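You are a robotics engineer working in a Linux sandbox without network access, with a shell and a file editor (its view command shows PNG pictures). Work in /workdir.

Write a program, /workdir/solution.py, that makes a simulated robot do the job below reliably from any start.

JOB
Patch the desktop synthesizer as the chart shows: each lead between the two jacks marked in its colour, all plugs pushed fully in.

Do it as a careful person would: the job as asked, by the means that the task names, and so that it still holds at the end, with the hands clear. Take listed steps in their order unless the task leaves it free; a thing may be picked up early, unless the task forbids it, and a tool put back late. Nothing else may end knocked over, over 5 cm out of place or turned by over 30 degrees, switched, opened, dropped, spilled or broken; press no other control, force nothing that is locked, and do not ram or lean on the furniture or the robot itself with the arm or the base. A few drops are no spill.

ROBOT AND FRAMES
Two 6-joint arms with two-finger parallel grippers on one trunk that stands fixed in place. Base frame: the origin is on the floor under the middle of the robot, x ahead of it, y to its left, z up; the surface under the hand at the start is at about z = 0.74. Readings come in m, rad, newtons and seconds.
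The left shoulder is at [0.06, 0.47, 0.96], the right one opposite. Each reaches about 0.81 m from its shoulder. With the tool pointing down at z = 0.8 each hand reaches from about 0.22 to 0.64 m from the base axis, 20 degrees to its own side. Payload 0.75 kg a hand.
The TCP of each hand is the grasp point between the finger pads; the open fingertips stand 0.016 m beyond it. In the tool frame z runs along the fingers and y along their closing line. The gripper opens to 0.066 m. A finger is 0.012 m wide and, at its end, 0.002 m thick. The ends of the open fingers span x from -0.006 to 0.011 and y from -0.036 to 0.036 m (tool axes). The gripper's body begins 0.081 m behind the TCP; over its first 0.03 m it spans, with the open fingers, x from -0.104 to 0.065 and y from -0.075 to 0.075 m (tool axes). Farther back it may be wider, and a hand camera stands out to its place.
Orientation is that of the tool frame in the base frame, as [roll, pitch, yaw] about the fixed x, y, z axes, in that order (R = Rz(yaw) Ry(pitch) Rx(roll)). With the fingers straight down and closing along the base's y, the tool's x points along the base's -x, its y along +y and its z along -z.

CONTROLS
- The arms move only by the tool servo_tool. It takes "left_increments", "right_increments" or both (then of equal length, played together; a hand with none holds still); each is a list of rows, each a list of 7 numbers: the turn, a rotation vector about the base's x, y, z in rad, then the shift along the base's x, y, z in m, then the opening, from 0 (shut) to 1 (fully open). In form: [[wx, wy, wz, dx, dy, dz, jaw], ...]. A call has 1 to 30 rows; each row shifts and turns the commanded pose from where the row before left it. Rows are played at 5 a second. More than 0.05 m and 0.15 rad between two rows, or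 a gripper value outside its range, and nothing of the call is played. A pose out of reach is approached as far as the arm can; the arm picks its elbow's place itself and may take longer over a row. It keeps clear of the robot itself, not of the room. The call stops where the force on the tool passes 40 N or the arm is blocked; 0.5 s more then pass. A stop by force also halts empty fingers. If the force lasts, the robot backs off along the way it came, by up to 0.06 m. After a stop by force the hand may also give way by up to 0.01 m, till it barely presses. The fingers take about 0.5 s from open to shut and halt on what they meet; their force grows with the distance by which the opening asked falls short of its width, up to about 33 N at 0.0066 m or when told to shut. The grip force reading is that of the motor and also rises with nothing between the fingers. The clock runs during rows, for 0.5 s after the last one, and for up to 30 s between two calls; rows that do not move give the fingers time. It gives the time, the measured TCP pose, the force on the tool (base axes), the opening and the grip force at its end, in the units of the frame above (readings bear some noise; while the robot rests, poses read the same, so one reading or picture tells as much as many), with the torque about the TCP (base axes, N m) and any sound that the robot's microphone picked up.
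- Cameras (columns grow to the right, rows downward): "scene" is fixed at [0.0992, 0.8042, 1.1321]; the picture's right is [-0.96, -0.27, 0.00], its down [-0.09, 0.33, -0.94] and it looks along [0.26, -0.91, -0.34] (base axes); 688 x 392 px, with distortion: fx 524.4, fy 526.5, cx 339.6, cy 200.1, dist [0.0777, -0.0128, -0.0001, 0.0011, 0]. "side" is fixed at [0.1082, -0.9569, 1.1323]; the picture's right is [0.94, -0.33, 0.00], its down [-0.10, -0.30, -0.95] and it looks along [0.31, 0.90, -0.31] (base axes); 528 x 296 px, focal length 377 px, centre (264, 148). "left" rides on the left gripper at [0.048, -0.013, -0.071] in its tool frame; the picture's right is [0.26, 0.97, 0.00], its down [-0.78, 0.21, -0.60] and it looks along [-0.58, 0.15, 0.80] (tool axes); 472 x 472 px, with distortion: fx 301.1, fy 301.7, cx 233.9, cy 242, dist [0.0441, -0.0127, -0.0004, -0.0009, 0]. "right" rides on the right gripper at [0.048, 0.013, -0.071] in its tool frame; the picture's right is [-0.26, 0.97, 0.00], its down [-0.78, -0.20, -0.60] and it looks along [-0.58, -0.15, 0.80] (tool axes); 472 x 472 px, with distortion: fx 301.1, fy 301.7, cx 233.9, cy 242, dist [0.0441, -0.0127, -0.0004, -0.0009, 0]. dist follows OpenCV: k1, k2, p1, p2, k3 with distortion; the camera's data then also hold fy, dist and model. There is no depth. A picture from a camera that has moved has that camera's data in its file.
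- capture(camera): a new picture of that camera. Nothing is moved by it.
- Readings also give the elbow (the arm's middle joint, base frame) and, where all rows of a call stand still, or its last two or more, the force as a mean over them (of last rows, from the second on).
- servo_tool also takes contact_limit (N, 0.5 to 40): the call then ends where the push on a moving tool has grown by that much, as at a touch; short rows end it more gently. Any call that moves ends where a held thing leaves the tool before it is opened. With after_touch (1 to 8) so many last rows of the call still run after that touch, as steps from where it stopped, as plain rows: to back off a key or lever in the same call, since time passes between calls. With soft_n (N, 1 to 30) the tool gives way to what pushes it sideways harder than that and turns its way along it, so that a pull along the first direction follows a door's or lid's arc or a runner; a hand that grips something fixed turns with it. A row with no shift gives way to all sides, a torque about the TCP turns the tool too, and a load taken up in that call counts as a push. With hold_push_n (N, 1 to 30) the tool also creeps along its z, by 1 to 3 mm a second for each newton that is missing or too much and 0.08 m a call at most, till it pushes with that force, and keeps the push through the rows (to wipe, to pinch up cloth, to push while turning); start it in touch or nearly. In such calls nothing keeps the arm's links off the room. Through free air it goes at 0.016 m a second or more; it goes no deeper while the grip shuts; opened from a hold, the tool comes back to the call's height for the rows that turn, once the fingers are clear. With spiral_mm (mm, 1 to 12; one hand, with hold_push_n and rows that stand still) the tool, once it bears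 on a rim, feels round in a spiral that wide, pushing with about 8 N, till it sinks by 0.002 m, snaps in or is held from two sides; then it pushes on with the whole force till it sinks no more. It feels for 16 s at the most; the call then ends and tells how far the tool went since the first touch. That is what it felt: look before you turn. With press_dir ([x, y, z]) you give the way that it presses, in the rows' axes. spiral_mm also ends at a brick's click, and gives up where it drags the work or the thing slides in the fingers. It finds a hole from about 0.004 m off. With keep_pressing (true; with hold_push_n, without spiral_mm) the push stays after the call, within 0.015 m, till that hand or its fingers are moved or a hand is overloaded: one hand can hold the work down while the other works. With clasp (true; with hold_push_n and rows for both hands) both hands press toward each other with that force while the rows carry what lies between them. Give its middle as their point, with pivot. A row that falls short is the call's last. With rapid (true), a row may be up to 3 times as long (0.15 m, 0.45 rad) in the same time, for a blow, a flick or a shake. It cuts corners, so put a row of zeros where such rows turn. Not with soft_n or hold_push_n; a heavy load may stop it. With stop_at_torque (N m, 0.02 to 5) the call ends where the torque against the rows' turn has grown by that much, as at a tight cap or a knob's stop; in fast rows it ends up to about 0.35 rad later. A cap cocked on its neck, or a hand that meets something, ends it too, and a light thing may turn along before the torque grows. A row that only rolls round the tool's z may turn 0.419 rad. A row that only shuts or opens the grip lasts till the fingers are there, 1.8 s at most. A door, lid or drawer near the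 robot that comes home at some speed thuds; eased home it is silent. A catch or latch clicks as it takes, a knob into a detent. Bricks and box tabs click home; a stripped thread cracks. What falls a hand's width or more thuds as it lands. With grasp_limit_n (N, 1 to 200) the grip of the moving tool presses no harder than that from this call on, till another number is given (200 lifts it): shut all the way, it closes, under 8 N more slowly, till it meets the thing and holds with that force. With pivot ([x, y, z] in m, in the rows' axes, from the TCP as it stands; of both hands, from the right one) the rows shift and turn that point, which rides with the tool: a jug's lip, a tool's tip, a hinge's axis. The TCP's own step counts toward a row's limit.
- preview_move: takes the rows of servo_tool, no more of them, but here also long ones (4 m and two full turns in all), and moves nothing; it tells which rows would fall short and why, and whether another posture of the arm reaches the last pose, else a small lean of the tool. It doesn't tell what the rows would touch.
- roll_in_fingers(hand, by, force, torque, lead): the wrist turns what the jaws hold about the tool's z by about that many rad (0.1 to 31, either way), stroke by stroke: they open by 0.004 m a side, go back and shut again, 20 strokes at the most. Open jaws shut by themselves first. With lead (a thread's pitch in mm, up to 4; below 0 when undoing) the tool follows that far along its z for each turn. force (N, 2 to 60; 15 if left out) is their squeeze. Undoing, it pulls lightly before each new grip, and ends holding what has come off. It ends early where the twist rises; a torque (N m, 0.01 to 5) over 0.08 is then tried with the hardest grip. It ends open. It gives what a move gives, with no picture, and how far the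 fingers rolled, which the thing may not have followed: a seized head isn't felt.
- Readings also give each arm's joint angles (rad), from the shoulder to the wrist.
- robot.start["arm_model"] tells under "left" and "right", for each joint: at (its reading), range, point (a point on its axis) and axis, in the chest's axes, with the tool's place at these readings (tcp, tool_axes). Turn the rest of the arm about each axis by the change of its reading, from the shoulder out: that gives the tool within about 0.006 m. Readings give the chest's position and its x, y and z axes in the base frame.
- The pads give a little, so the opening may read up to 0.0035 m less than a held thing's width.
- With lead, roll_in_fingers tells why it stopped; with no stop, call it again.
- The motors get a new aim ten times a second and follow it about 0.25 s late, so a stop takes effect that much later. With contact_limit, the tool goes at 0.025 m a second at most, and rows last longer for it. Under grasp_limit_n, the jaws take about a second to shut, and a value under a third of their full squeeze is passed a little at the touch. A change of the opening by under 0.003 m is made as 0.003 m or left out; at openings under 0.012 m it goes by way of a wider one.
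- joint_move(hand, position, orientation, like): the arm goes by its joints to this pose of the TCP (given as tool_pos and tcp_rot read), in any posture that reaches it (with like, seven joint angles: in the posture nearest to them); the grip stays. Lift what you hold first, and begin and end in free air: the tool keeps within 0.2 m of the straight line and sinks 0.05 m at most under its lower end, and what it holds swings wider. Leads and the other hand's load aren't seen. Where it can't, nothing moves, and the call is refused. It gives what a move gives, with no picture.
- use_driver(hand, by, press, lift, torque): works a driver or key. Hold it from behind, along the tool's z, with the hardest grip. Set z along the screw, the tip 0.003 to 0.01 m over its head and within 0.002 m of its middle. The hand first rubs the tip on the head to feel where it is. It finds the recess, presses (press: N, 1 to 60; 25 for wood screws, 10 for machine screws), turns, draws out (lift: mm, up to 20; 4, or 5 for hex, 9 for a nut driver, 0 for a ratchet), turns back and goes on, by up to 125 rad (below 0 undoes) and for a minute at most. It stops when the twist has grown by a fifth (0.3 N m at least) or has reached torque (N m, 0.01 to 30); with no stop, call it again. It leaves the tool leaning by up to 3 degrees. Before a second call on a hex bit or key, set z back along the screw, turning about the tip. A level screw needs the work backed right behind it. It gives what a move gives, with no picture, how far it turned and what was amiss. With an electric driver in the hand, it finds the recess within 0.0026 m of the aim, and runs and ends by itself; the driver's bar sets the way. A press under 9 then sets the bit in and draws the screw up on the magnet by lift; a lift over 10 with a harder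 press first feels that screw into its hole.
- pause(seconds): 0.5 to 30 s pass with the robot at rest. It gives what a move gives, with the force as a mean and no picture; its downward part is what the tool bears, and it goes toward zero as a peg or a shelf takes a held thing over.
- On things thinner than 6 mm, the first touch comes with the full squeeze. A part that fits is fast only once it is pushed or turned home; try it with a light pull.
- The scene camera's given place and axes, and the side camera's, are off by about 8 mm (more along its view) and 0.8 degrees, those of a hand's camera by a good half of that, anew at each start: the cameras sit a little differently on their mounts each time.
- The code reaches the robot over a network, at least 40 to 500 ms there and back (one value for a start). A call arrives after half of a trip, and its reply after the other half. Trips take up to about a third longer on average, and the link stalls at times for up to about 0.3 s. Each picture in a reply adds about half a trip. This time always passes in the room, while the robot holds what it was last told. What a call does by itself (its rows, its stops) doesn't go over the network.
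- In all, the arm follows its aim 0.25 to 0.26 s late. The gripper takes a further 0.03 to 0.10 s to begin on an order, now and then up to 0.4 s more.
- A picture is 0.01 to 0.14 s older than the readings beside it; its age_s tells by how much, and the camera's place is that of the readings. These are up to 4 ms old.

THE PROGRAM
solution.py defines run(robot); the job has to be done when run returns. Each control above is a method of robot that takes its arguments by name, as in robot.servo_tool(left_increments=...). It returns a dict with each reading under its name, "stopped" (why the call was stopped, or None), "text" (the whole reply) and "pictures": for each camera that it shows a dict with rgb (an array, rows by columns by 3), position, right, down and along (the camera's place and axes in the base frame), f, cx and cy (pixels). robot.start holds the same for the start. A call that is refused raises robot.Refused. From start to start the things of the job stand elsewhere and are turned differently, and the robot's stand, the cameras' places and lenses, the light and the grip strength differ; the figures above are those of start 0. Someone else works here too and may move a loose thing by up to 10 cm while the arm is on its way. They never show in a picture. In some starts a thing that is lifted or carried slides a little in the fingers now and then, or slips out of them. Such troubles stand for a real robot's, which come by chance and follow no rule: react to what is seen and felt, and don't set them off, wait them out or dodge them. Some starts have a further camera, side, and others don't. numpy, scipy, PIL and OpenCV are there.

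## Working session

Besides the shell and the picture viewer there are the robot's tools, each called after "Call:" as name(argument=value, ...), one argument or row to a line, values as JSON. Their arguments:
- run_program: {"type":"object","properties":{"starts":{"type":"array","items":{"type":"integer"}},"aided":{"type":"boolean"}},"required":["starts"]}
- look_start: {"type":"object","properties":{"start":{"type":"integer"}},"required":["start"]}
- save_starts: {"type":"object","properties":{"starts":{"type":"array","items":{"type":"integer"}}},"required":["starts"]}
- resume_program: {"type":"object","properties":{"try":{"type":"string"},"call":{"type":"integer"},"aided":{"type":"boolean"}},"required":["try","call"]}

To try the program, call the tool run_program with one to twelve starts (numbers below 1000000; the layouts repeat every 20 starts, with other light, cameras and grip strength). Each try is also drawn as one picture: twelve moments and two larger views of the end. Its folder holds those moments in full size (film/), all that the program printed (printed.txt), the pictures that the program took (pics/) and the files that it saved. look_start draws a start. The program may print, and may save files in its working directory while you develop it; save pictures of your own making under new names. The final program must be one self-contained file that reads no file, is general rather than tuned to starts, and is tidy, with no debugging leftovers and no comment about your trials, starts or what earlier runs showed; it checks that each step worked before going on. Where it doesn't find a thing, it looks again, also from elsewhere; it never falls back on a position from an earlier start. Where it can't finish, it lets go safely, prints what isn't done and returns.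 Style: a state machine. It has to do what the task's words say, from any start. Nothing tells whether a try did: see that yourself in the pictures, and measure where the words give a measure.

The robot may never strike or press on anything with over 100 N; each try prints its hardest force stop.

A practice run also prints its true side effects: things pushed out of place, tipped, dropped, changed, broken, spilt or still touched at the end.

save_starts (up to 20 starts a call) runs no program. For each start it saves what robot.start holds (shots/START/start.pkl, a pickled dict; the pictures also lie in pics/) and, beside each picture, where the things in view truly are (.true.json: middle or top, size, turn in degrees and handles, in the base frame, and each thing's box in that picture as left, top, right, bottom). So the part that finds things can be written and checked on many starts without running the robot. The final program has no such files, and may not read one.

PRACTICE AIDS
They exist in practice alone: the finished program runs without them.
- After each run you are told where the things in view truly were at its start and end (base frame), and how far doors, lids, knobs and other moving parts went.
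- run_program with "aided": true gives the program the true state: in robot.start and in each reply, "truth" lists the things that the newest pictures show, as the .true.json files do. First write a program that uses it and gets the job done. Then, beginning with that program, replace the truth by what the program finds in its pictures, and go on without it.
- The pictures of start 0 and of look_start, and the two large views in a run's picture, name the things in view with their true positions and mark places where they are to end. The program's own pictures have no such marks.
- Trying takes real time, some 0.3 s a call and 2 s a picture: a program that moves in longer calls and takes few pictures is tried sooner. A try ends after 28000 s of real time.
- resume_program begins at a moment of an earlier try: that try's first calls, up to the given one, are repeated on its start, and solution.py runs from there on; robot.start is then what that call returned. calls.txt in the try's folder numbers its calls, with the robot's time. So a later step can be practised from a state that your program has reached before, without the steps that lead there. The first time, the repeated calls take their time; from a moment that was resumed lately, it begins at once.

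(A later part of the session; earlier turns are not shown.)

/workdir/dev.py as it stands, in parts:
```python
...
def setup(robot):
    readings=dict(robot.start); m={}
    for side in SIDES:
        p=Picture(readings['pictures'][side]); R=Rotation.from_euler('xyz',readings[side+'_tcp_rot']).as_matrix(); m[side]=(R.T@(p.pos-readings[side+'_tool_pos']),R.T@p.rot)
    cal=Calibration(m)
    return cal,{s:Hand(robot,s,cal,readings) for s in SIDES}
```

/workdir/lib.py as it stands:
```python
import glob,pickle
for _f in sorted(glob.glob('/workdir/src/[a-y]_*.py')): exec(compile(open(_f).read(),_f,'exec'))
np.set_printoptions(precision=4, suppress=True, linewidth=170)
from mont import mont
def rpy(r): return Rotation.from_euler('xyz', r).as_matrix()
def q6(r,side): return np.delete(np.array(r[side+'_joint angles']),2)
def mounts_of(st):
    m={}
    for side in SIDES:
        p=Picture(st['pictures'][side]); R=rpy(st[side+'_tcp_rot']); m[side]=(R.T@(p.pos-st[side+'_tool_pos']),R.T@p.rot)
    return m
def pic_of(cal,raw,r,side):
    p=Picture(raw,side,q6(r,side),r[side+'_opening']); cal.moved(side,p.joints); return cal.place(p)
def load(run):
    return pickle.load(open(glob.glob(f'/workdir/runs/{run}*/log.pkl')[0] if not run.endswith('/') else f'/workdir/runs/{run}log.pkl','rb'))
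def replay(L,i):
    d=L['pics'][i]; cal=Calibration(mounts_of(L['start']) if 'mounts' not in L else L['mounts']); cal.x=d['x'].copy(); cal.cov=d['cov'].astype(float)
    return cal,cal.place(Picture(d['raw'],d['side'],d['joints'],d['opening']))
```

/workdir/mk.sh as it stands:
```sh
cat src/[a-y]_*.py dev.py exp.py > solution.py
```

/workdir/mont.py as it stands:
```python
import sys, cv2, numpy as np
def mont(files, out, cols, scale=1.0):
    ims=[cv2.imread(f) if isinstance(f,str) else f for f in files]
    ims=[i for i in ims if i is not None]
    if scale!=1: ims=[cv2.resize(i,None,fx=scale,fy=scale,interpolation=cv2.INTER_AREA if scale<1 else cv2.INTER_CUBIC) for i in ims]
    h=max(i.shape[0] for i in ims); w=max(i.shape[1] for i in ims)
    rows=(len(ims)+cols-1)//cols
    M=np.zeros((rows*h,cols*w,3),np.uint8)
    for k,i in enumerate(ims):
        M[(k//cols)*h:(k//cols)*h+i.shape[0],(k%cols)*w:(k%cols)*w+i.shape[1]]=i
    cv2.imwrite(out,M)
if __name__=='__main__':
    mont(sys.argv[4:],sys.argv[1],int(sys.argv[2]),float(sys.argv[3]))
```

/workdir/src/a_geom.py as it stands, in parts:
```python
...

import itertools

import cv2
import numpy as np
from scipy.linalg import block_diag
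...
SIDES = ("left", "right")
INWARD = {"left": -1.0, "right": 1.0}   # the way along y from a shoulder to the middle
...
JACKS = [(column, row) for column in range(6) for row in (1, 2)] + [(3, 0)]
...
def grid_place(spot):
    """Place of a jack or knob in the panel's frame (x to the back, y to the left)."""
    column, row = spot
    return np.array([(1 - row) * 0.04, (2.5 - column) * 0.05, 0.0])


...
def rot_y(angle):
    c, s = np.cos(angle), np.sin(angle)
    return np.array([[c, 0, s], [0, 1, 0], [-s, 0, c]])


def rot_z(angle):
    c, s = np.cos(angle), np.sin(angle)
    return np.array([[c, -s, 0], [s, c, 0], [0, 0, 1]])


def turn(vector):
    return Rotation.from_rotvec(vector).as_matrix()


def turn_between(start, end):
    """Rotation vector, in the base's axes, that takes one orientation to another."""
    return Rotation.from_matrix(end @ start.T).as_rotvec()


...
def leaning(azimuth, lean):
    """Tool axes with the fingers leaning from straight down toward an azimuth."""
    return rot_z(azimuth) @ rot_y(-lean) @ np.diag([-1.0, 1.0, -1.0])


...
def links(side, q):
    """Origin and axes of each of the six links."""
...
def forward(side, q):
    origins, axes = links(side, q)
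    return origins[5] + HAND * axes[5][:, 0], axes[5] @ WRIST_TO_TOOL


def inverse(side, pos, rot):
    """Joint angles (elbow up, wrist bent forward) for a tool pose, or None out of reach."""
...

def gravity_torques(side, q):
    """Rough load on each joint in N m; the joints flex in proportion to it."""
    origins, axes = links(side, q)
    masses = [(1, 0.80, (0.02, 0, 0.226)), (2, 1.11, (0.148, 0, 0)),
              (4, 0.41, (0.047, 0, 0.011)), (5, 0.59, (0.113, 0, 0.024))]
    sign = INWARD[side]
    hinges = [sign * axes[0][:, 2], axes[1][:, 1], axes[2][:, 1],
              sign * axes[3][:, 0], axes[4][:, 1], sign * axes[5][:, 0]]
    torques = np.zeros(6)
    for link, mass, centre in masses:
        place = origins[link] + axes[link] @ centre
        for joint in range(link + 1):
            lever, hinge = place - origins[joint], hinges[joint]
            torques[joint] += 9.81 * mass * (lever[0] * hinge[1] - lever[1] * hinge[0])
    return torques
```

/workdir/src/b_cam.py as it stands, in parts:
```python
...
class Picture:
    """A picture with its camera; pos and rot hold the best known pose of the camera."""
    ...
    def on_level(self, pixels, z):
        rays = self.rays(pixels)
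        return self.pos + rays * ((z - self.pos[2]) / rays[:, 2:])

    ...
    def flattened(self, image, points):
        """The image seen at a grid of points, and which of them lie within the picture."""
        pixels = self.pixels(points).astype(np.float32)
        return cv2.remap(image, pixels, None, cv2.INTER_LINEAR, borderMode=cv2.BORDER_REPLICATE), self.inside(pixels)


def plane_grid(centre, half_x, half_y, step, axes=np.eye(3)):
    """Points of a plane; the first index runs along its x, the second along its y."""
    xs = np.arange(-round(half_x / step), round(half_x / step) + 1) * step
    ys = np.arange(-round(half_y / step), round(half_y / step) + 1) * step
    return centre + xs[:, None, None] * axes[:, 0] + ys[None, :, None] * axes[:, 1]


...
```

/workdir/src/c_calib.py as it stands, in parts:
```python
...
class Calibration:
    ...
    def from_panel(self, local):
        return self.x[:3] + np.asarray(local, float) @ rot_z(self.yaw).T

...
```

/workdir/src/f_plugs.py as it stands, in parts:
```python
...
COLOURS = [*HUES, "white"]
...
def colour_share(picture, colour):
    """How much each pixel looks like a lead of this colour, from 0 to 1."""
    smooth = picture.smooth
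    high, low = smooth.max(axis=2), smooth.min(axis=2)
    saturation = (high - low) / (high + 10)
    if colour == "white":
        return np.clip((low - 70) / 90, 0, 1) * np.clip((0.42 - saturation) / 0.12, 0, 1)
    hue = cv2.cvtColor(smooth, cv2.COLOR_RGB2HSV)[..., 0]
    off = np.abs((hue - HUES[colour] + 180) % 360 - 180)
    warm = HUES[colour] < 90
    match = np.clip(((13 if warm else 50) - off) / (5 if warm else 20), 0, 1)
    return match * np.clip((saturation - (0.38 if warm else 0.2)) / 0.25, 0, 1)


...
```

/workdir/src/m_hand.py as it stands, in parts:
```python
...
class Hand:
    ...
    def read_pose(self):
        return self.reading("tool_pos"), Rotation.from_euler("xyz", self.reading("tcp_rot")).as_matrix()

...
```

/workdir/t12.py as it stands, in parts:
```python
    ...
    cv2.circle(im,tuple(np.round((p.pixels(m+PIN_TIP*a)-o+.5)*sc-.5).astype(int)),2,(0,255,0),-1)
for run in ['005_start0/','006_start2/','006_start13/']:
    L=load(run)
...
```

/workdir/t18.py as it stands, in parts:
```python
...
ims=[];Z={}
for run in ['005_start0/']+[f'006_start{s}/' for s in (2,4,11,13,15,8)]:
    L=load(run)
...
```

View /workdir/start0/pics/000_scene.png

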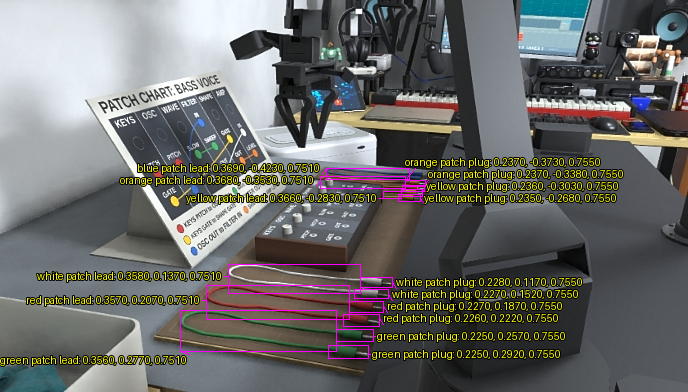

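```bash
cd /workdir && cat > t25.py <<'EOF'
from lib import *
def jac(side,q):
    o,a=links(side,q); s=INWARD[side]; p,_=forward(side,q)
    H=[s*a[0][:,2],a[1][:,1],a[2][:,1],s*a[3][:,0],a[4][:,1],s*a[5][:,0]]
    return np.array([np.r_[np.cross(h,p-oo),h] for h,oo in zip(H,o)]).T
X=[];Y=[];G=[]
for run in ('007','012','013','014'):
    L=load(run)
    for side in SIDES:
        prev=None
        for n,k,r in L['calls']:
            if n!='servo_tool': continue
            pos,R=np.array(r[side+'_tool_pos']),rpy(r[side+'_tcp_rot']); q=inverse(side,pos,R)
            tau=jac(side,q).T@np.r_[r[side+'_ft_force'],r[side+'_moment']]
            rows=k.get(side+'_increments')
            if rows is None: continue
            if prev is None or r['stopped'] or len(k)>1: cp,cR=pos.copy(),R.copy(); prev=(np.zeros(6),tau,q); first=True; continue
            for w in rows: cR=turn(w[:3])@cR; cp=cp+w[3:6]
            qc=inverse(side,cp,cR)
            if qc is None: prev=None; continue
            d=qc-q
            if np.abs(q-prev[2]).max()<0.08: X.append(d-prev[0]); Y.append(tau-prev[1]); G.append(int(run))
            prev=(d,tau,q)
X,Y=np.array(X),np.array(Y); print(len(X))
for j in range(6):
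    k=(X[:,j]@Y[:,j])/(X[:,j]@X[:,j]); print(j,k.round(1),np.corrcoef(X[:,j],Y[:,j])[0,1].round(3),X[:,j].std().round(4),Y[:,j].std().round(3),(Y[:,j]-k*X[:,j]).std().round(3))
L=load('013'); 
for n,k,r in L['calls'][72:]+load('014')['calls']:
    if n!='servo_tool' or 'left_increments' not in k: continue
    side='left'; pos,R=np.array(r[side+'_tool_pos']),rpy(r[side+'_tcp_rot']); q=inverse(side,pos,R)
    print(q.round(3),(jac(side,q).T@np.r_[r[side+'_ft_force'],r[side+'_moment']]).round(2),np.round(r['left_tcp_rot'],3))
EOF
python3 t25.py
```

```text
98
0 -24.0 -0.141 0.0035 0.585 0.579
1 -111.2 -0.776 0.0085 1.205 0.76
2 -139.5 -0.655 0.0047 1.007 0.761
3 -7.5 -0.171 0.0054 0.227 0.224
4 -87.3 -0.419 0.0035 0.728 0.661
5 -3.6 -0.364 0.0064 0.063 0.059
[ 1.056  0.712  1.526 -1.201  0.732  1.791] [-0.61 -0.43  1.4   0.38  1.13  0.05] [3.084 0.862 2.972]
[ 1.055  0.718  1.525 -1.206  0.731  1.798] [-0.29 -0.3   1.44  0.4   1.04  0.03] [3.084 0.862 2.972]
[ 1.053  0.724  1.523 -1.215  0.726  1.807] [-0.29 -0.94  1.39  0.39  1.18  0.05] [3.087 0.864 2.974]
[ 1.055  0.73   1.519 -1.218  0.731  1.809] [-0.43 -1.84  2.38  0.48  1.78 -0.17] [3.08  0.866 2.969]
[ 1.056  0.734  1.516 -1.221  0.733  1.815] [-0.13 -3.21  1.31  0.36  1.67 -0.09] [3.082 0.868 2.974]
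[ 1.055  0.735  1.517 -1.228  0.731  1.82 ] [-0.6  -4.21  1.15  0.2   2.08 -0.14] [3.082 0.871 2.972]
[ 1.056  0.741  1.516 -1.237  0.733  1.841] [-0.04 -3.63  0.23  0.04  1.51 -0.04] [3.091 0.874 2.987]
[ 1.057  0.742  1.52  -1.25   0.733  1.851] [ 0.28 -5.31 -1.18 -0.35  1.18 -0.11] [3.089 0.88  2.983]
[ 1.057  0.743  1.52  -1.256  0.734  1.857] [ 0.89 -6.41 -1.38 -0.44  1.35 -0.16] [3.089 0.883 2.983]
[ 1.058  0.742  1.526 -1.272  0.732  1.874] [ 0.45 -7.15 -1.99 -0.69  1.56 -0.17] [3.092 0.89  2.983]
[ 1.06   0.743  1.53  -1.286  0.733  1.889] [ 0.07 -8.61 -3.22 -1.08  1.62 -0.14] [3.094 0.897 2.985]
[ 1.059  0.742  1.534 -1.298  0.73   1.901] [-0.13 -9.67 -3.57 -1.19  1.91 -0.15] [3.098 0.901 2.986]
[ 1.06   0.744  1.534 -1.302  0.732  1.908] [  0.74 -10.32  -3.79  -1.28   1.87  -0.2 ] [3.1   0.904 2.99 ]
[ 1.061  0.744  1.539 -1.319  0.731  1.927] [ -0.25 -10.53  -4.07  -1.35   2.1   -0.13] [3.105 0.911 2.993]
[ 1.062  0.744  1.543 -1.33   0.732  1.943] [ -0.52 -11.3   -4.91  -1.62   2.12  -0.12] [3.113 0.916 3.002]
[ 1.062  0.744  1.547 -1.34   0.731  1.955] [  0.22 -11.69  -5.45  -1.76   1.89  -0.1 ] [3.117 0.92  3.005]
[ 1.062  0.744  1.547 -1.338  0.731  1.958] [ -0.26 -12.31  -6.87  -2.18   1.53  -0.07] [3.122 0.919 3.012]
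[ 1.062  0.744  1.55  -1.345  0.732  1.972] [ -0.86 -11.14  -7.52  -2.4    1.03  -0.  ] [3.131 0.922 3.023]
[ 1.062  0.743  1.551 -1.348  0.731  1.981] [ -0.96 -10.47  -8.24  -2.61   0.59   0.03] [3.14  0.923 3.033]
[ 1.063  0.742  1.554 -1.352  0.733  1.995] [ -1.07 -10.06  -8.51  -2.64   0.38   0.13] [-3.133  0.925  3.047]
[ 1.063  0.741  1.56  -1.36   0.732  2.005] [ -1.28 -11.27  -8.1   -2.54   0.94   0.07] [-3.128  0.927  3.051]
[ 1.064  0.741  1.563 -1.371  0.733  2.02 ] [ -1.83 -12.81  -8.65  -2.73   1.43   0.07] [-3.123  0.932  3.056]
[ 1.065  0.742  1.568 -1.386  0.732  2.036] [ -1.6  -13.58  -8.5   -2.72   1.76   0.03] [-3.117  0.937  3.059]
[ 1.066  0.743  1.573 -1.401  0.732  2.056] [ -2.08 -14.61  -9.68  -3.1    1.9    0.06] [-3.11   0.943  3.065]
[ 1.068  0.745  1.575 -1.414  0.733  2.069] [ -1.81 -15.6   -9.31  -3.     2.32   0.01] [-3.108  0.948  3.065]
[ 1.068  0.746  1.579 -1.427  0.733  2.084] [ -1.59 -17.03 -10.23  -3.23   2.44   0.04] [-3.103  0.953  3.068]
[ 1.072  0.757  1.581 -1.441  0.736  2.1  ] [ -2.38 -16.96 -10.48  -3.35   2.68  -0.02] [-3.11   0.955  3.061]
[ 1.072  0.758  1.583 -1.448  0.736  2.109] [ -1.93 -18.75 -10.96  -3.51   3.02  -0.06] [-3.107  0.958  3.063]
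[ 1.073  0.759  1.585 -1.458  0.739  2.122] [ -1.87 -18.81 -10.49  -3.37   3.28  -0.07] [-3.101  0.963  3.07 ]
[ 1.074  0.76   1.589 -1.474  0.739  2.141] [ -2.55 -20.67 -12.03  -3.85   3.65  -0.06] [-3.094  0.969  3.074]
```

```bash
cd /workdir && cat > t26.py <<'EOF'
from lib import *
def jac(side,q):
    o,a=links(side,q); s=INWARD[side]; p,_=forward(side,q)
    H=[s*a[0][:,2],a[1][:,1],a[2][:,1],s*a[3][:,0],a[4][:,1],s*a[5][:,0]]
    return np.array([np.r_[np.cross(h,p-oo),h] for h,oo in zip(H,o)]).T
L=load('013'); side='left'; X=[];Y=[];first=True
for n,k,r in L['calls'][72:]+load('014')['calls']:
    if n!='servo_tool' or 'left_increments' not in k: continue
    pos,R=np.array(r[side+'_tool_pos']),rpy(r[side+'_tcp_rot']); q=inverse(side,pos,R)
    tau=jac(side,q).T@np.r_[r[side+'_ft_force'],r[side+'_moment']]
    if first: cp,cR=pos.copy(),R.copy(); first=False
    else:
        for w in k['left_increments']: cR=turn(w[:3])@cR; cp=cp+w[3:6]
    d=inverse(side,cp,cR)-q; X.append(d); Y.append(tau)
    print(d.round(3),tau.round(2),np.round(r['left_moment'],2),((cp-pos)*1000).round(0),np.degrees(turn_between(R,cR)).round(1))
X,Y=np.array(X),np.array(Y)
for j in range(6): print(j,np.polyfit(X[:,j],Y[:,j],1).round(2),np.corrcoef(X[:,j],Y[:,j])[0,1].round(3))
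EOF
python3 t26.py
```

```text
[0. 0. 0. 0. 0. 0.] [-0.61 -0.43  1.4   0.38  1.13  0.05] [ 0.11 -0.02  0.2 ] [0. 0. 0.] [0. 0. 0.]
[-0.001  0.002 -0.002  0.    -0.    -0.001] [-0.29 -0.3   1.44  0.4   1.04  0.03] [ 0.13 -0.03  0.2 ] [ 1. -0. -0.] [0. 0. 0.]
[ 0.001  0.003 -0.003  0.004  0.002 -0.004] [-0.29 -0.94  1.39  0.39  1.18  0.05] [ 0.07 -0.02  0.16] [-0. -0. -1.] [0.1 0.1 0. ]
[-0.     0.004  0.001  0.    -0.004  0.004] [-0.43 -1.84  2.38  0.48  1.78 -0.17] [ 0.09  0.15 -0.17] [-1. -0. -3.] [-0.1  0.3 -0. ]
[-0.     0.006  0.005 -0.004 -0.009  0.008] [-0.13 -3.21  1.31  0.36  1.67 -0.09] [ 0.1   0.33 -0.06] [-1.  0. -5.] [-0.   0.4 -0.2]
[ 0.001  0.009  0.007 -0.005 -0.009  0.014] [-0.6  -4.21  1.15  0.2   2.08 -0.14] [ 0.14  0.29 -0.08] [-2.  1. -7.] [ 0.   0.5 -0.1]
[ 0.002  0.007  0.013 -0.005 -0.012  0.007] [-0.04 -3.63  0.23  0.04  1.51 -0.04] [0.19 0.11 0.15] [-4.  1. -8.] [ 0.4  0.6 -0.6]
[ 0.003  0.01   0.014 -0.001 -0.014  0.009] [ 0.28 -5.31 -1.18 -0.35  1.18 -0.11] [ 0.16  0.3  -0.02] [ -5.   1. -11.] [ 0.4  1.  -0.4]
[ 0.004  0.013  0.018 -0.004 -0.016  0.017] [ 0.89 -6.41 -1.38 -0.44  1.35 -0.16] [ 0.2   0.26 -0.04] [ -6.   2. -14.] [ 0.4  1.2 -0.4]
[ 0.006  0.017  0.018  0.004 -0.015  0.015] [ 0.45 -7.15 -1.99 -0.69  1.56 -0.17] [0.26 0.15 0.04] [ -8.   2. -17.] [ 0.6  1.5 -0.3]
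[ 0.007  0.02   0.02   0.008 -0.018  0.014] [ 0.07 -8.61 -3.22 -1.08  1.62 -0.14] [0.22 0.11 0.04] [ -9.   3. -20.] [ 0.7  1.9 -0.3]
[ 0.009  0.025  0.021  0.01  -0.016  0.016] [-0.13 -9.67 -3.57 -1.19  1.91 -0.15] [0.25 0.14 0.06] [-11.   4. -22.] [ 0.9  2.1 -0.2]
[ 0.011  0.027  0.027  0.005 -0.019  0.024] [  0.74 -10.32  -3.79  -1.28   1.87  -0.2 ] [0.29 0.09 0.04] [-12.   4. -25.] [ 1.   2.3 -0.3]
[ 0.012  0.031  0.027  0.012 -0.019  0.02 ] [ -0.25 -10.53  -4.07  -1.35   2.1   -0.13] [0.26 0.11 0.1 ] [-14.   5. -28.] [ 1.2  2.7 -0.3]
[ 0.013  0.034  0.03   0.013 -0.021  0.018] [ -0.52 -11.3   -4.91  -1.62   2.12  -0.12] [0.24 0.05 0.11] [-15.   5. -31.] [ 1.5  2.9 -0.4]
[ 0.017  0.032  0.031  0.022 -0.018  0.011] [  0.22 -11.69  -5.45  -1.76   1.89  -0.1 ] [ 0.22 -0.03  0.12] [-17.   5. -31.] [ 1.7  3.1 -0.4]
[ 0.02   0.03   0.035  0.02  -0.016  0.013] [ -0.26 -12.31  -6.87  -2.18   1.53  -0.07] [ 0.12 -0.02  0.05] [-19.   5. -31.] [ 1.8  3.  -0.6]
[ 0.024  0.029  0.037  0.025 -0.015  0.004] [ -0.86 -11.14  -7.52  -2.4    1.03  -0.  ] [ 0.02 -0.15  0.04] [-21.   5. -31.] [ 2.2  3.2 -0.8]
[ 0.028  0.027  0.04   0.028 -0.012 -0.   ] [ -0.96 -10.47  -8.24  -2.61   0.59   0.03] [ 0.   -0.28  0.09] [-23.   5. -31.] [ 2.5  3.2 -1. ]
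[ 0.031  0.025  0.042  0.031 -0.012 -0.009] [ -1.07 -10.06  -8.51  -2.64   0.38   0.13] [-0.12 -0.35  0.11] [-25.   4. -31.] [ 2.8  3.3 -1.3]
[ 0.033  0.034  0.041  0.028 -0.012 -0.003] [ -1.28 -11.27  -8.1   -2.54   0.94   0.07] [-0.11 -0.18  0.  ] [-26.   4. -35.] [ 3.   3.4 -1.3]
[ 0.034  0.04   0.043  0.028 -0.014  0.   ] [ -1.83 -12.81  -8.65  -2.73   1.43   0.07] [-0.1  -0.14  0.  ] [-27.   5. -38.] [ 3.2  3.6 -1.4]
[ 0.035  0.046  0.043  0.031 -0.014  0.001] [ -1.6  -13.58  -8.5   -2.72   1.76   0.03] [-0.07 -0.14 -0.03] [-28.   6. -42.] [ 3.4  3.9 -1.3]
[ 0.036  0.052  0.042  0.035 -0.015 -0.002] [ -2.08 -14.61  -9.68  -3.1    1.9    0.06] [-0.11 -0.26  0.  ] [-29.   6. -45.] [ 3.7  4.2 -1.3]
[ 0.037  0.056  0.043  0.037 -0.017  0.002] [ -1.81 -15.6   -9.31  -3.     2.32   0.01] [-0.08 -0.16 -0.07] [-31.   7. -48.] [ 3.8  4.5 -1.2]
[ 0.039  0.063  0.043  0.039 -0.017  0.004] [ -1.59 -17.03 -10.23  -3.23   2.44   0.04] [-0.11 -0.14 -0.06] [-32.   8. -52.] [ 4.   4.8 -1.2]
[ 0.038  0.059  0.045  0.042 -0.021  0.004] [ -2.38 -16.96 -10.48  -3.35   2.68  -0.02] [ 0.02 -0.11  0.01] [-32.   9. -51.] [ 3.8  4.9 -1.1]
[ 0.039  0.066  0.046  0.038 -0.021  0.012] [ -1.93 -18.75 -10.96  -3.51   3.02  -0.06] [ 0.04 -0.07 -0.04] [-33.   9. -55.] [ 3.9  5.1 -1. ]
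[ 0.041  0.072  0.047  0.037 -0.024  0.015] [ -1.87 -18.81 -10.49  -3.37   3.28  -0.07] [ 0.08 -0.06  0.  ] [-35.  10. -58.] [ 4.1  5.3 -1.2]
[ 0.042  0.078  0.046  0.043 -0.024  0.013] [ -2.55 -20.67 -12.03  -3.85   3.65  -0.06] [ 0.06 -0.12  0.  ] [-36.  11. -62.] [ 4.4  5.6 -1.1]
0 [-51.    0.2] -0.851
1 [-250.74   -2.32] -0.977
2 [-267.26    2.32] -0.982
3 [-83.62  -0.16] -0.969
4 [-71.85   0.75] -0.64
5 [-9.77  0.03] -0.894
```

```bash
cd /workdir && grep -h -i -E "short|clear|itself|blocked|STOP" runs/*/out.txt runs/*/printed.txt runs/*/calls.txt 2>/dev/null | cut -c1-330 | sort | uniq -c | sort -rn | head -20; python3 - <<'EOF'
import pickle
s=pickle.load(open('/workdir/shots/0/start.pkl','rb'))
print(s.keys()); print(s['text'][:200])
import json
for t in json.load(open('/workdir/shots/0/pics/000_scene.true.json')) if True else []: 
    print(t if not isinstance(t,dict) else {k:v for k,v in t.items() if k!='box'})
EOF
ls shots/0 shots/0/pics
```

```text
      1 {'stopped': None, 'text': "left hand would fall short: row 1 (row 1: the arm would meet the robot's body; short by 0.065 m and 0.0 rad; no clear posture reaches the last pose from here)", 'left hand would fall short': "row 1 (row 1: the arm would meet the robot's body; short by 0.065 m and 0.0 rad; no clear posture reaches the l
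      1 ['stopped', 'text', 'time', 'left_tool_pos', 'left_tcp_rot', 'left_ft_force', 'left_moment', 'left_opening', 'left_finger_force', 'left_joint angles', 'left_elbow', 'right_tool_pos', 'right_tcp_rot', 'right_ft_force', 'right_moment', 'right_opening', 'right_finger_force', 'right_joint angles', 'right_elbow', "right joints allow 
      1 ['stopped', 'text', 'taken', 'truth', 'pictures']
dict_keys(['stopped', 'text', 'time', 'left_tool_pos', 'left_tcp_rot', 'left_ft_force', 'left_moment', 'left_opening', 'left_finger_force', 'left_joint angles', 'left_elbow', 'right_tool_pos', 'right_tcp_rot', 'right_ft_force', 'right_moment', 'right_opening', 'right_finger_force', 'right_joint angles', 'right_elbow', 'chest position', 'chest axes', 'pictures', 'arm_model'])
time: 0.0
left_tool_pos: [0.3392, 0.0953, 0.9742]
left_tcp_rot: [3.127, -0.011, 3.138]
left_ft_force: [0.0, -0.2, -0.6]
left_moment: [-0.02, 0.03, 0.05]
left_opening: 0.066
left_finger_force: 0.1
left
time_s
things
shots/0:
pics
start.pkl

shots/0/pics:
000_left.json
000_left.png
000_left.true.json
000_right.json
000_right.png
000_right.true.json
000_scene.json
000_scene.png
000_scene.true.json
000_side.json
000_side.png
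000_side.true.json
```

View /workdir/shots/0/pics/000_side.png

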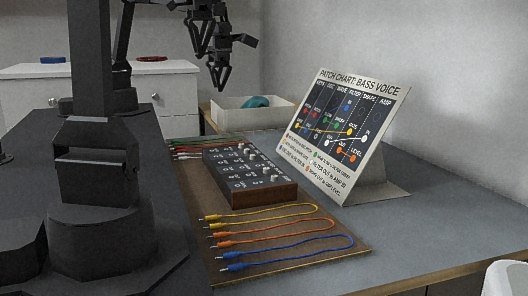

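```bash
cd /workdir && cat > t27.py <<'EOF'
from lib import *
ims=[]
for run in ('006_start2/','006_start11/','005_start0/'):
    L=load(run); print(run,[(i,p['tag'],p['side']) for i,p in enumerate(L['pics'])])
    for i,p in enumerate(L['pics']):
        if 'chart' in p['tag'] and p['side']=='left':
            cal,P=replay(L,i)
            pts=plane_grid(cal.from_panel([0.236,0,0.085]),.14,.23,.001,rot_z(cal.yaw)@rot_y(-1.04))
            f,s=P.flattened(P.rgb,pts)
            ims+= [P.rgb[:281,:461,::-1].astype(np.uint8),(f*s[...,None])[::-1,::-1,::-1].astype(np.uint8)]
mont(ims,'v/a.png',2)
EOF
python3 t27.py
```

```text
006_start2/ [(0, 'locate', 'left'), (1, 'cal', 'left'), (2, 'cal', 'left'), (3, 'plugs', 'left'), (4, 'fingers', 'left'), (5, 'fingers', 'left'), (6, 'fingers', 'left'), (7, 'locate', 'right'), (8, 'cal', 'right'), (9, 'chart', 'right'), (10, 'cal', 'right'), (11, 'plugs', 'right'), (12, 'fingers', 'right'), (13, 'fingers', 'right'), (14, 'fingers', 'right')]
006_start11/ [(0, 'locate', 'left'), (1, 'cal', 'left'), (2, 'cal', 'left'), (3, 'plugs', 'left'), (4, 'fingers', 'left'), (5, 'fingers', 'left'), (6, 'fingers', 'left'), (7, 'locate', 'right'), (8, 'cal', 'right'), (9, 'chart', 'right'), (10, 'cal', 'right'), (11, 'plugs', 'right'), (12, 'fingers', 'right'), (13, 'fingers', 'right'), (14, 'fingers', 'right')]
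005_start0/ [(0, 'locate', 'left'), (1, 'locate', 'left'), (2, 'cal', 'left'), (3, 'cal', 'left'), (4, 'plugs', 'left'), (5, 'fingers', 'left'), (6, 'fingers', 'left'), (7, 'fingers', 'left'), (8, 'locate', 'right'), (9, 'cal', 'right'), (10, 'chart', 'right'), (11, 'cal', 'right'), (12, 'plugs', 'right'), (13, 'fingers', 'right'), (14, 'fingers', 'right'), (15, 'fingers', 'right')]Traceback (most recent call last):
  File "/workdir/t27.py", line 11, in <module>
    mont(ims,'v/a.png',2)
    ~~~~^^^^^^^^^^^^^^^^^
  File "/workdir/mont.py", line 6, in mont
    h=max(i.shape[0] for i in ims); w=max(i.shape[1] for i in ims)
ValueError: max() iterable argument is empty
```

View /workdir/v/a.png

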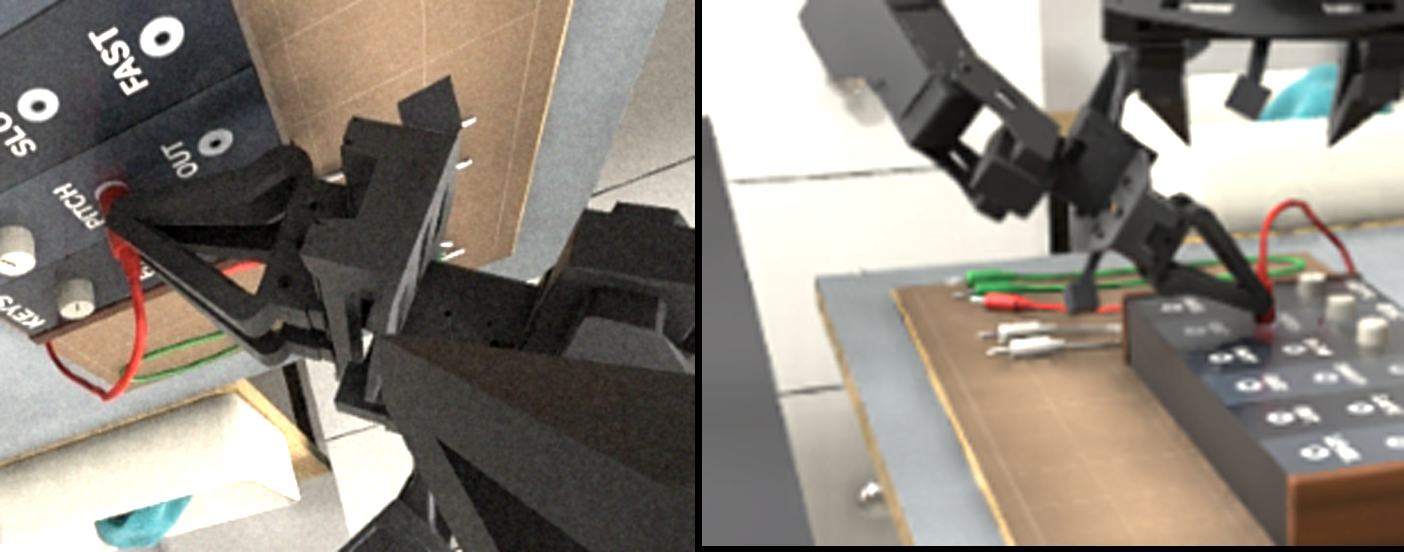

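```bash
cd /workdir && sed -i "s/ and p\['side'\]=='left'//; s/L=load(run); print.*/L=load(run)/" t27.py && python3 t27.py
```

```text
(no output)
```

View /workdir/v/a.png

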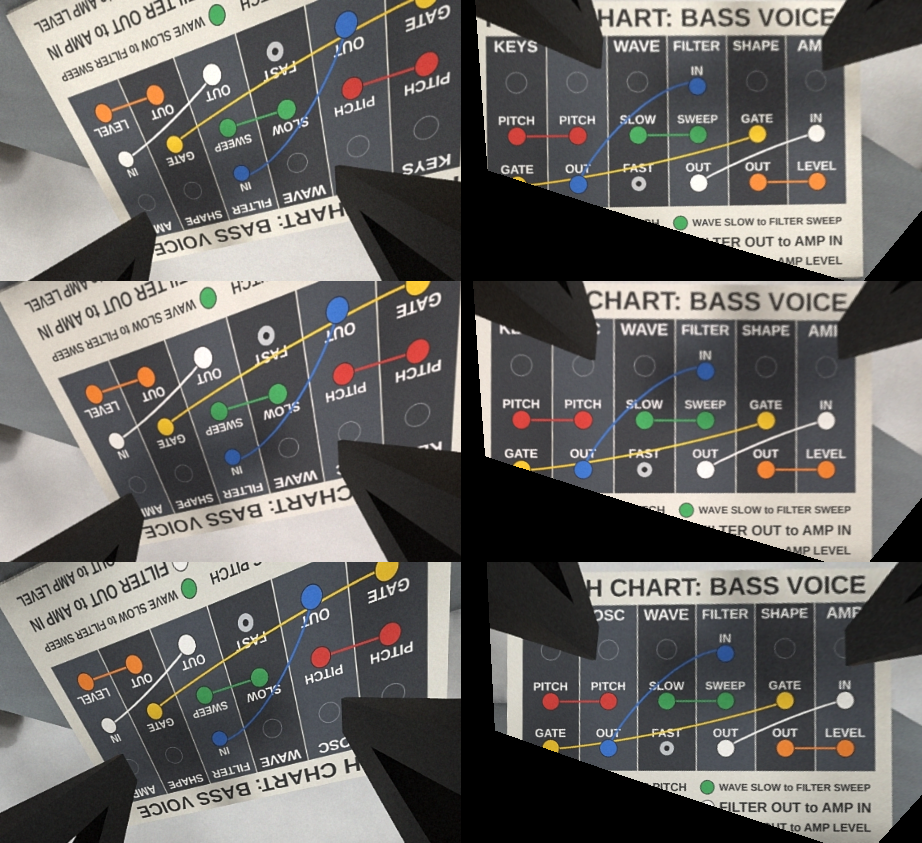

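```bash
cd /workdir && cat > src/g_chart.py <<'EOF'


# --------------------------------------------------------------------------
# Reading the chart
# --------------------------------------------------------------------------

# The chart leans back behind the synthesizer; its drawing of the panel, in the panel's frame.
CHART_MIDDLE, CHART_SLOPE = np.array([0.236, 0.0, 0.085]), 1.04
CHART_SCALE = 1.22


def find_discs(picture, points):
    """Coloured discs on a dark ground, in a plane given as a millimetre grid: (colour, place)."""
    radius = np.hypot(*np.mgrid[-15:16, -15:16])
    disc, around = (np.float32(part / part.sum()) for part in (radius <= 6, np.abs(radius - 13.5) <= 1))
    grey, seen = picture.flattened(picture.grey, points)
    if not seen.any():
        return []
    dark = cv2.filter2D(np.float32(grey < 0.6 * np.percentile(grey[seen], 95)), -1, around) > 0.6
    found = []
    for colour in COLOURS:
        share = picture.flattened(colour_share(picture, colour), points)[0] * seen
        inner = cv2.filter2D(share, -1, disc)
        marked = dark & (inner > 0.7) & (inner - cv2.filter2D(share, -1, around) > 0.35)
        middles = cv2.connectedComponentsWithStats(marked.astype(np.uint8))[3][1:]
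        found += [(colour, 0.001 * middle[::-1]) for middle in middles]
    return found


def read_chart(calibration, picture):
    """The two jacks of each colour; None unless the picture shows them all."""
    points = plane_grid(calibration.from_panel(CHART_MIDDLE), 0.2, 0.32, 0.001, rot_z(calibration.yaw) @ rot_y(-CHART_SLOPE))
    discs = find_discs(picture, points)
    if len(discs) < 2 * len(COLOURS):
        return None
    places = np.array([place for _, place in discs])
    grid = np.array([grid_place(jack)[:2] for jack in JACKS])
    design = np.column_stack([grid, np.ones(len(grid))])
    for scale, place, anchor in itertools.product(CHART_SCALE * np.array([1.0, 0.85, 1.15]), places, grid):
        expected = place + scale * (grid - anchor)
        for tolerance in (0.018, 0.012, 0.006):
            gaps = np.linalg.norm(expected[:, None] - places[None], axis=2)
            hit, disc = gaps.min(axis=1) < tolerance, gaps.argmin(axis=1)
            if hit.sum() < 7:
                break
            expected = design @ np.linalg.lstsq(design[hit], places[disc[hit]], rcond=None)[0]
        else:
            patch = {colour: [JACKS[k] for k in np.flatnonzero(hit) if discs[disc[k]][0] == colour] for colour in COLOURS}
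            if all(len(jacks) == 2 for jacks in patch.values()):
                return patch
    return None
EOF
cat > t28.py <<'EOF'
from lib import *
import time
for f in sorted(glob.glob('runs/00[56]*/log.pkl')):
    L=pickle.load(open(f,'rb'))
    for i,p in enumerate(L['pics']):
        if 'chart' in p['tag']:
            cal,P=replay(L,i); t=time.time()
            pts=plane_grid(cal.from_panel(CHART_MIDDLE), 0.2, 0.32, 0.001, rot_z(cal.yaw) @ rot_y(-CHART_SLOPE))
            d=find_discs(P,pts); print(f[5:16],len(d),''.join(c[0] for c,_ in d),read_chart(cal,P) is not None,round(time.time()-t,2))
st=pickle.load(open('shots/0/start.pkl','rb')); P=Picture(st['pictures']['side'])
print(P.on_level([[187,252],[166,141],[150,293]],0.833))
import json
for t in json.load(open('shots/0/pics/000_scene.true.json'))['things']:
    if 'plug' not in t['name']: print({k:v for k,v in t.items() if k!='box'})
EOF
python3 t28.py
```

```text
005_start0/ 29 rrooyyggbbwwwwwwwwwwwwwwwwwww False 0.67
005_start15 44 rroyyggbbwwwwwwwwwwwwwwwwwwwwwwwwwwwwwwwwwww False 0.66
006_start11 42 rrooyggbbwwwwwwwwwwwwwwwwwwwwwwwwwwwwwwwww False 0.65
006_start13 36 rrooyggbbwwwwwwwwwwwwwwwwwwwwwwwwwww False 0.66
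006_start15 40 rrooyyggbbwwwwwwwwwwwwwwwwwwwwwwwwwwwwww False 0.65
006_start2/ 35 rrooyggbbwwwwwwwwwwwwwwwwwwwwwwwwww False 0.66
006_start4/ 47 rrooyggbbwwwwwwwwwwwwwwwwwwwwwwwwwwwwwwwwwwwwww False 0.67
006_start8/ 33 rrooyggbbwwwwwwwwwwwwwwwwwwwwwwww False 0.66
[[ 0.1547 -0.4985  0.833 ]
 [ 0.1759  0.0406  0.833 ]
 [ 0.1018 -0.5683  0.833 ]]
{'name': 'green patch lead', 'centre': [0.356, 0.277, 0.751], 'corners': [[0.247, 0.257, 0.755], [0.452, 0.265, 0.751], [0.449, 0.291, 0.751], [0.247, 0.292, 0.755]], 'top_z': 0.755}
{'name': 'red patch lead', 'centre': [0.357, 0.207, 0.751], 'corners': [[0.249, 0.187, 0.755], [0.449, 0.193, 0.751], [0.452, 0.222, 0.751], [0.248, 0.222, 0.755]], 'top_z': 0.755}
{'name': 'white patch lead', 'centre': [0.358, 0.137, 0.751], 'corners': [[0.25, 0.117, 0.755], [0.455, 0.125, 0.751], [0.452, 0.151, 0.751], [0.249, 0.152, 0.755]], 'top_z': 0.755}
{'name': 'yellow patch lead', 'centre': [0.366, -0.283, 0.751], 'corners': [[0.258, -0.303, 0.755], [0.463, -0.295, 0.751], [0.46, -0.269, 0.751], [0.257, -0.268, 0.755]], 'top_z': 0.755}
{'name': 'orange patch lead', 'centre': [0.368, -0.353, 0.751], 'corners': [[0.259, -0.373, 0.755], [0.464, -0.365, 0.751], [0.462, -0.339, 0.751], [0.259, -0.338, 0.755]], 'top_z': 0.755}
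{'name': 'blue patch lead', 'centre': [0.369, -0.423, 0.751], 'corners': [[0.261, -0.443, 0.755], [0.462, -0.439, 0.751], [0.464, -0.408, 0.751], [0.26, -0.408, 0.755]], 'top_z': 0.755}
```

```bash
cd /workdir && sed -i 's/np.float32(grey < 0.6 \* np.percentile(grey\[seen\], 95))/np.float32(seen \& (grey < 0.6 * np.percentile(grey[seen], 95)))/' src/g_chart.py && cat > t28.py <<'EOF'
from lib import *
L=load('005_start0/'); cal,P=replay(L,10)
pts=plane_grid(cal.from_panel(CHART_MIDDLE), 0.2, 0.32, 0.001, rot_z(cal.yaw) @ rot_y(-CHART_SLOPE))
for c,p in find_discs(P,pts): print(c,(p*1000).round(0),end='; ')
EOF
python3 t28.py
```

```text
red [201. 403.]; red [201. 461.]; orange [154. 166.]; orange [154. 226.]; yellow [202. 227.]; green [202. 286.]; green [202. 344.]; blue [154. 403.]; blue [249. 287.]; white [128. 296.]; white [154. 286.]; white [154. 345.]; white [184. 496.]; white [202. 167.]; white [236. 132.]; white [261. 493.]; white [287. 358.]; white [287. 405.]; white [290. 161.]; white [289. 167.]; white [302. 377.]; white [302. 416.]; white [303. 184.]; white [306. 147.]; white [306. 410.]; white [349.   1.]; white [398.  71.]; 
```

```bash
cd /workdir && python3 - <<'EOF'
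s=open('src/g_chart.py').read()
s=s.replace('''    disc, around = (np.float32(part / part.sum()) for part in (radius <= 6, np.abs(radius - 13.5) <= 1))
''','''    disc, around = np.uint8(radius <= 6), np.float32(np.abs(radius - 13.5) <= 1)
    around /= around.sum()
''')
s=s.replace('''        inner = cv2.filter2D(share, -1, disc)
        marked = dark & (inner > 0.7) & (inner - cv2.filter2D(share, -1, around) > 0.35)
''','''        if colour == "white":
            share = share * (grey > 0.7 * paper)
        inner = cv2.erode(share, disc)
        marked = dark & (inner > 0.5) & (inner - cv2.filter2D(share, -1, around) > 0.25)
''')
s=s.replace('''    dark = cv2.filter2D(np.float32(seen & (grey < 0.6 * np.percentile(grey[seen], 95))), -1, around) > 0.6
''','''    paper = np.percentile(grey[seen], 90)
    dark = cv2.filter2D(np.float32(seen & (grey < 0.6 * paper)), -1, around) > 0.5
''')
open('src/g_chart.py','w').write(s)
EOF
cat > t28.py <<'EOF'
from lib import *
import time
for f in sorted(glob.glob('runs/00[56]*/log.pkl')):
    L=pickle.load(open(f,'rb'))
    for i,p in enumerate(L['pics']):
        if 'chart' in p['tag']:
            cal,P=replay(L,i); t=time.time()
            pts=plane_grid(cal.from_panel(CHART_MIDDLE), 0.2, 0.32, 0.001, rot_z(cal.yaw) @ rot_y(-CHART_SLOPE))
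            d=find_discs(P,pts); print(f[5:16],len(d),''.join(c[0] for c,_ in d),read_chart(cal,P) is not None,round(time.time()-t,2))
EOF
python3 t28.py
```

```text
005_start0/ 22 rrooyggbbwwwwwwwwwwwww False 0.67
005_start15 21 rroyyggbbwwwwwwwwwwww False 0.64
006_start11 19 rrooyggbbwwwwwwwwww False 0.64
006_start13 17 rrooyggbbwwwwwwww False 0.65
006_start15 25 rroyyggbbwwwwwwwwwwwwwwww False 0.66
006_start2/ 18 rrooyggbbwwwwwwwww False 0.65
006_start4/ 18 rrooyggbbwwwwwwwww False 0.64
006_start8/ 17 rrooyggbbwwwwwwww False 0.68
```

```bash
cd /workdir && cat > t28.py <<'EOF'
from lib import *
L=load('006_start15/'); cal,P=replay(L,[i for i,p in enumerate(L['pics']) if p['tag']=='chart'][0])
pts=plane_grid(cal.from_panel(CHART_MIDDLE), 0.2, 0.32, 0.001, rot_z(cal.yaw) @ rot_y(-CHART_SLOPE))
f,s=P.flattened(P.rgb,pts); im=np.ascontiguousarray((f*s[...,None])[:,:,::-1].astype(np.uint8))
for c,p in find_discs(P,pts): cv2.circle(im,(int(p[1]*1000),int(p[0]*1000)),12,(255,0,255),1)
cv2.imwrite('v/a.png',im[::-1,::-1])
EOF
python3 t28.py
```

```text
(no output)
```

View /workdir/v/a.png

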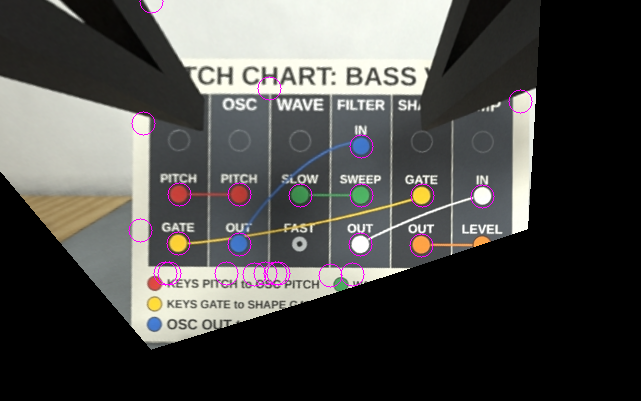

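```bash
cd /workdir && sed -i 's/-1, around) > 0.5$/-1, around) > 0.6/' src/g_chart.py && cat > exp.py <<'EOF'
def run(robot):
    cal,H=setup(robot); h=H['left']
    def probe(pos,rot):
        p,R=h.read_pose()
        r=robot.preview_move(left_increments=[list(map(float,np.r_[turn_between(R,rot),pos-p,0.3]))])
        print(pos,r['text'][:170].replace('left hand would fall short: row 1 (row 1: the arm would','')[:90])
    for az in (0,-0.4):
        for x in (0.30,0.29,0.28,0.27,0.26): probe(np.array([x,0.05,0.812]),leaning(az,np.radians(53)))
    for x in (0.22,0.21,0.20,0.19,0.18): probe(np.array([x,0.2,0.763]),leaning(0,np.radians(-40)))
    for x in (0.26,0.25,0.24,0.23,0.22,0.21): probe(np.array([x,0.0,0.763]),leaning(-1.57,np.radians(-40)))
    for z in (0.87,0.86,0.85): probe(np.array([0.12,0.0,z]),leaning(-1.2,0))
    print(robot.start['arm_model']['left'])
EOF
sh mk.sh
```

```text
(no output)
```

Call:
run_program(
  starts=[0],
  aided=true,
)

```text
start 0: the program ran to its end; ended at 2 s after 24 calls; force stops 0; side effects: none; picture: runs/015_start0/film.png
truly, at the start (base frame, m): green patch lead middle [0.356, 0.277, 0.751]; green patch plug middle [0.225, 0.292, 0.755], turned -89.0 degrees; green patch plug middle [0.225, 0.257, 0.755], turned -89.0 degrees; red patch lead middle [0.357, 0.207, 0.751]; red patch plug middle [0.226, 0.222, 0.755], turned -89.0 degrees; red patch plug middle [0.227, 0.187, 0.755], turned -89.0 degrees; white patch lead middle [0.358, 0.137, 0.751]; white patch plug middle [0.227, 0.152, 0.755], turned -89.0 degrees; white patch plug middle [0.228, 0.117, 0.755], turned -89.0 degrees; yellow patch lead middle [0.366, -0.283, 0.751]; yellow patch plug middle [0.235, -0.268, 0.755],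 turned -89.0 degrees; yellow patch plug middle [0.236, -0.303, 0.755], turned -89.0 degrees; orange patch lead middle [0.368, -0.353, 0.751]; orange patch plug middle [0.237, -0.338, 0.755], turned -89.0 degrees; orange patch plug middle [0.237, -0.373, 0.755], turned -89.0 degrees; blue patch lead middle [0.369, -0.423, 0.751]
truly, at the end (base frame, m): green patch lead middle [0.356, 0.277, 0.751]; green patch plug middle [0.225, 0.292, 0.755], turned -89.0 degrees; green patch plug middle [0.225, 0.257, 0.755], turned -89.0 degrees; red patch lead middle [0.357, 0.207, 0.751]; red patch plug middle [0.226, 0.222, 0.755], turned -89.0 degrees; red patch plug middle [0.227, 0.187, 0.755], turned -89.0 degrees; white patch lead middle [0.358, 0.137, 0.751]; white patch plug middle [0.227, 0.152, 0.755], turned -89.0 degrees; white patch plug middle [0.228, 0.117, 0.755], turned -89.0 degrees; yellow patch lead middle [0.366, -0.283, 0.751]; yellow patch plug middle [0.235, -0.268, 0.755], turned -89.0 degrees; yellow patch plug middle [0.236, -0.303, 0.755], turned -89.0 degrees; orange patch lead middle [0.368, -0.353, 0.751]; orange patch plug middle [0.237, -0.338, 0.755], turned -89.0 degrees; orange patch plug middle [0.237, -0.373, 0.755], turned -89.0 degrees; blue patch lead middle [0.369, -0.423, 0.751]
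in reach
[0.28  0.05  0.812]  meet the robot's body; short by 0.004 m and 0.017 rad; no clear posture reaches the last 
[0.27  0.05  0.812]  meet the robot's body; short by 0.015 m and 0.07 rad; no clear posture reaches the last p
[0.26  0.05  0.812]  meet the robot's body; short by 0.016 m and 0.07 rad; no clear posture reaches the last p
[0.3   0.05  0.812] every row is in reach
[0.29  0.05  0.812] every row is in reach
[0.28  0.05  0.812] every row is in reach
[0.27  0.05  0.812]  meet the robot's body; short by 0.014 m and 0.07 rad; no clear posture reaches the last p
[0.26  0.05  0.812]  meet the robot's body; short by 0.016 m and 0.087 rad; no clear posture reaches the last 
[0.22  0.2   0.763] every row is in reach
[0.21  0.2   0.763] every row is in reach
[0.2   0.2   0.763] every row is in reach
[0.19  0.2   0.763] every row is in reach
[0.18  0.2   0.763]  meet the robot's body; short by 0.021 m and 0.052 rad; no clear posture reaches the last 
[0.26  0.    0.763] left hand would fall short: row 1 (row 1: joint 2 at its end (1 is at the shoulder); short
[0.25  0.    0.763] left hand would fall short: row 1 (row 1: joint 2 at its end (1 is at the shoulder); short
[0.24  0.    0.763] left hand would fall short: row 1 (row 1: joint 2 at its end (1 is at the shoulder); short
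[0.23  0.    0.763] left hand would fall short: row 1 (row 1: joint 2 at its end (1 is at the shoulder); short
[0.22  0.    0.763] left hand would fall short: row 1 (row 1: joint 2 at its end (1 is at the shoulder); short
[0.21  0.    0.763]  meet the robot's body; short by 0.042 m and 0.279 rad; no clear posture reaches the last 
[0.12 0.   0.87] every row is in reach
[0.12 0.   0.86] every row is in reach
[0.12 0.   0.85] every row is in reach
{'at': [0.93026, 0.40544, 0.0, 1.29329, 0.00105, 1.46084, 0.92572], 'range': [[-3.05433, 3.05433], [-1.81514, 1.22173], [0.0, 0.0], [0.03491, 3.10669], [-3.05433, 3.05433], [-1.8326, 2.19911], [-3.05433, 3.05433]], 'point': [[0.06, 0.47, -0.0481], [0.06, 0.47, 0.0], [0.06, 0.47, 0.0], [0.1634, 0.3313, 0.2522], [0.282, 0.1722, 0.2267], [0.3412, 0.0927, 0.2139], [0.34, 0.0941, 0.1092]], 'axis': [[0.0, 0.0, -1.0], [0.8018, 0.5976, 0.0], [0.0, 0.0, 0.0], [0.8018, 0.5976, 0.0], [-0.5927, 0.7953, 0.1275], [0.8017, 0.5977, -0.001], [0.0115, -0.0138, 0.9998]], 'slides': [False, False, False, False, False, False, False], 'tcp': [0.339, 0.0954, 0.0142], 'tool_axes': [[-0.9999, 0.0036, 0.0107], [0.0038, 0.9999, 0.0137], [-0.0107, 0.0138, -0.9998]]}
```

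```bash
cd /workdir && python3 - <<'EOF'
s=open('src/a_geom.py').read()
s=s.replace('''import itertools

import cv2''','''import itertools
from collections import Counter, namedtuple

import cv2''')
old=s[s.index('def gravity_torques'):]
new='''def hinges(side, q):
    """A point on each joint's axis, and the axis."""
    origins, axes = links(side, q)
    sign = INWARD[side]
    return np.array(origins), np.array([sign * axes[0][:, 2], axes[1][:, 1], axes[2][:, 1],
                                        sign * axes[3][:, 0], axes[4][:, 1], sign * axes[5][:, 0]])


def downward_torques(side, q, point):
    """The torque about each joint of one newton that acts downward at a point."""
    origins, axes = hinges(side, q)
    return -np.cross(axes, point - origins)[:, 2]


def gravity_torques(side, q):
    """Rough load on each joint in N m; the joints flex in proportion to it."""
    origins, axes = links(side, q)
    masses = [(1, 0.80, (0.02, 0, 0.226)), (2, 1.11, (0.148, 0, 0)),
              (4, 0.41, (0.047, 0, 0.011)), (5, 0.59, (0.113, 0, 0.024))]
    return sum(9.81 * mass * downward_torques(side, q, origins[link] + axes[link] @ centre) * (np.arange(6) <= link)
               for link, mass, centre in masses)
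'''
open('/tmp/a_new.py','w').write(s.replace(old,new))
import numpy as np
A={};B={}
exec(open('src/a_geom.py').read(),A); exec(open('/tmp/a_new.py').read(),B)
q=np.array([.9,.4,1.3,.5,1.2,.3])
import time
for D in (A,B):
    t=time.time(); [D['gravity_torques']('left',q) for _ in range(1000)]; print(D['gravity_torques']('left',q),time.time()-t)
EOF
```

```text
[ 0.          9.2877564   4.89898413 -0.30737189  0.3164067   0.0711076 ] 0.04393911361694336
[ 0.          9.2877564   4.89898413 -0.30737189  0.3164067   0.0711076 ] 0.19745182991027832
```

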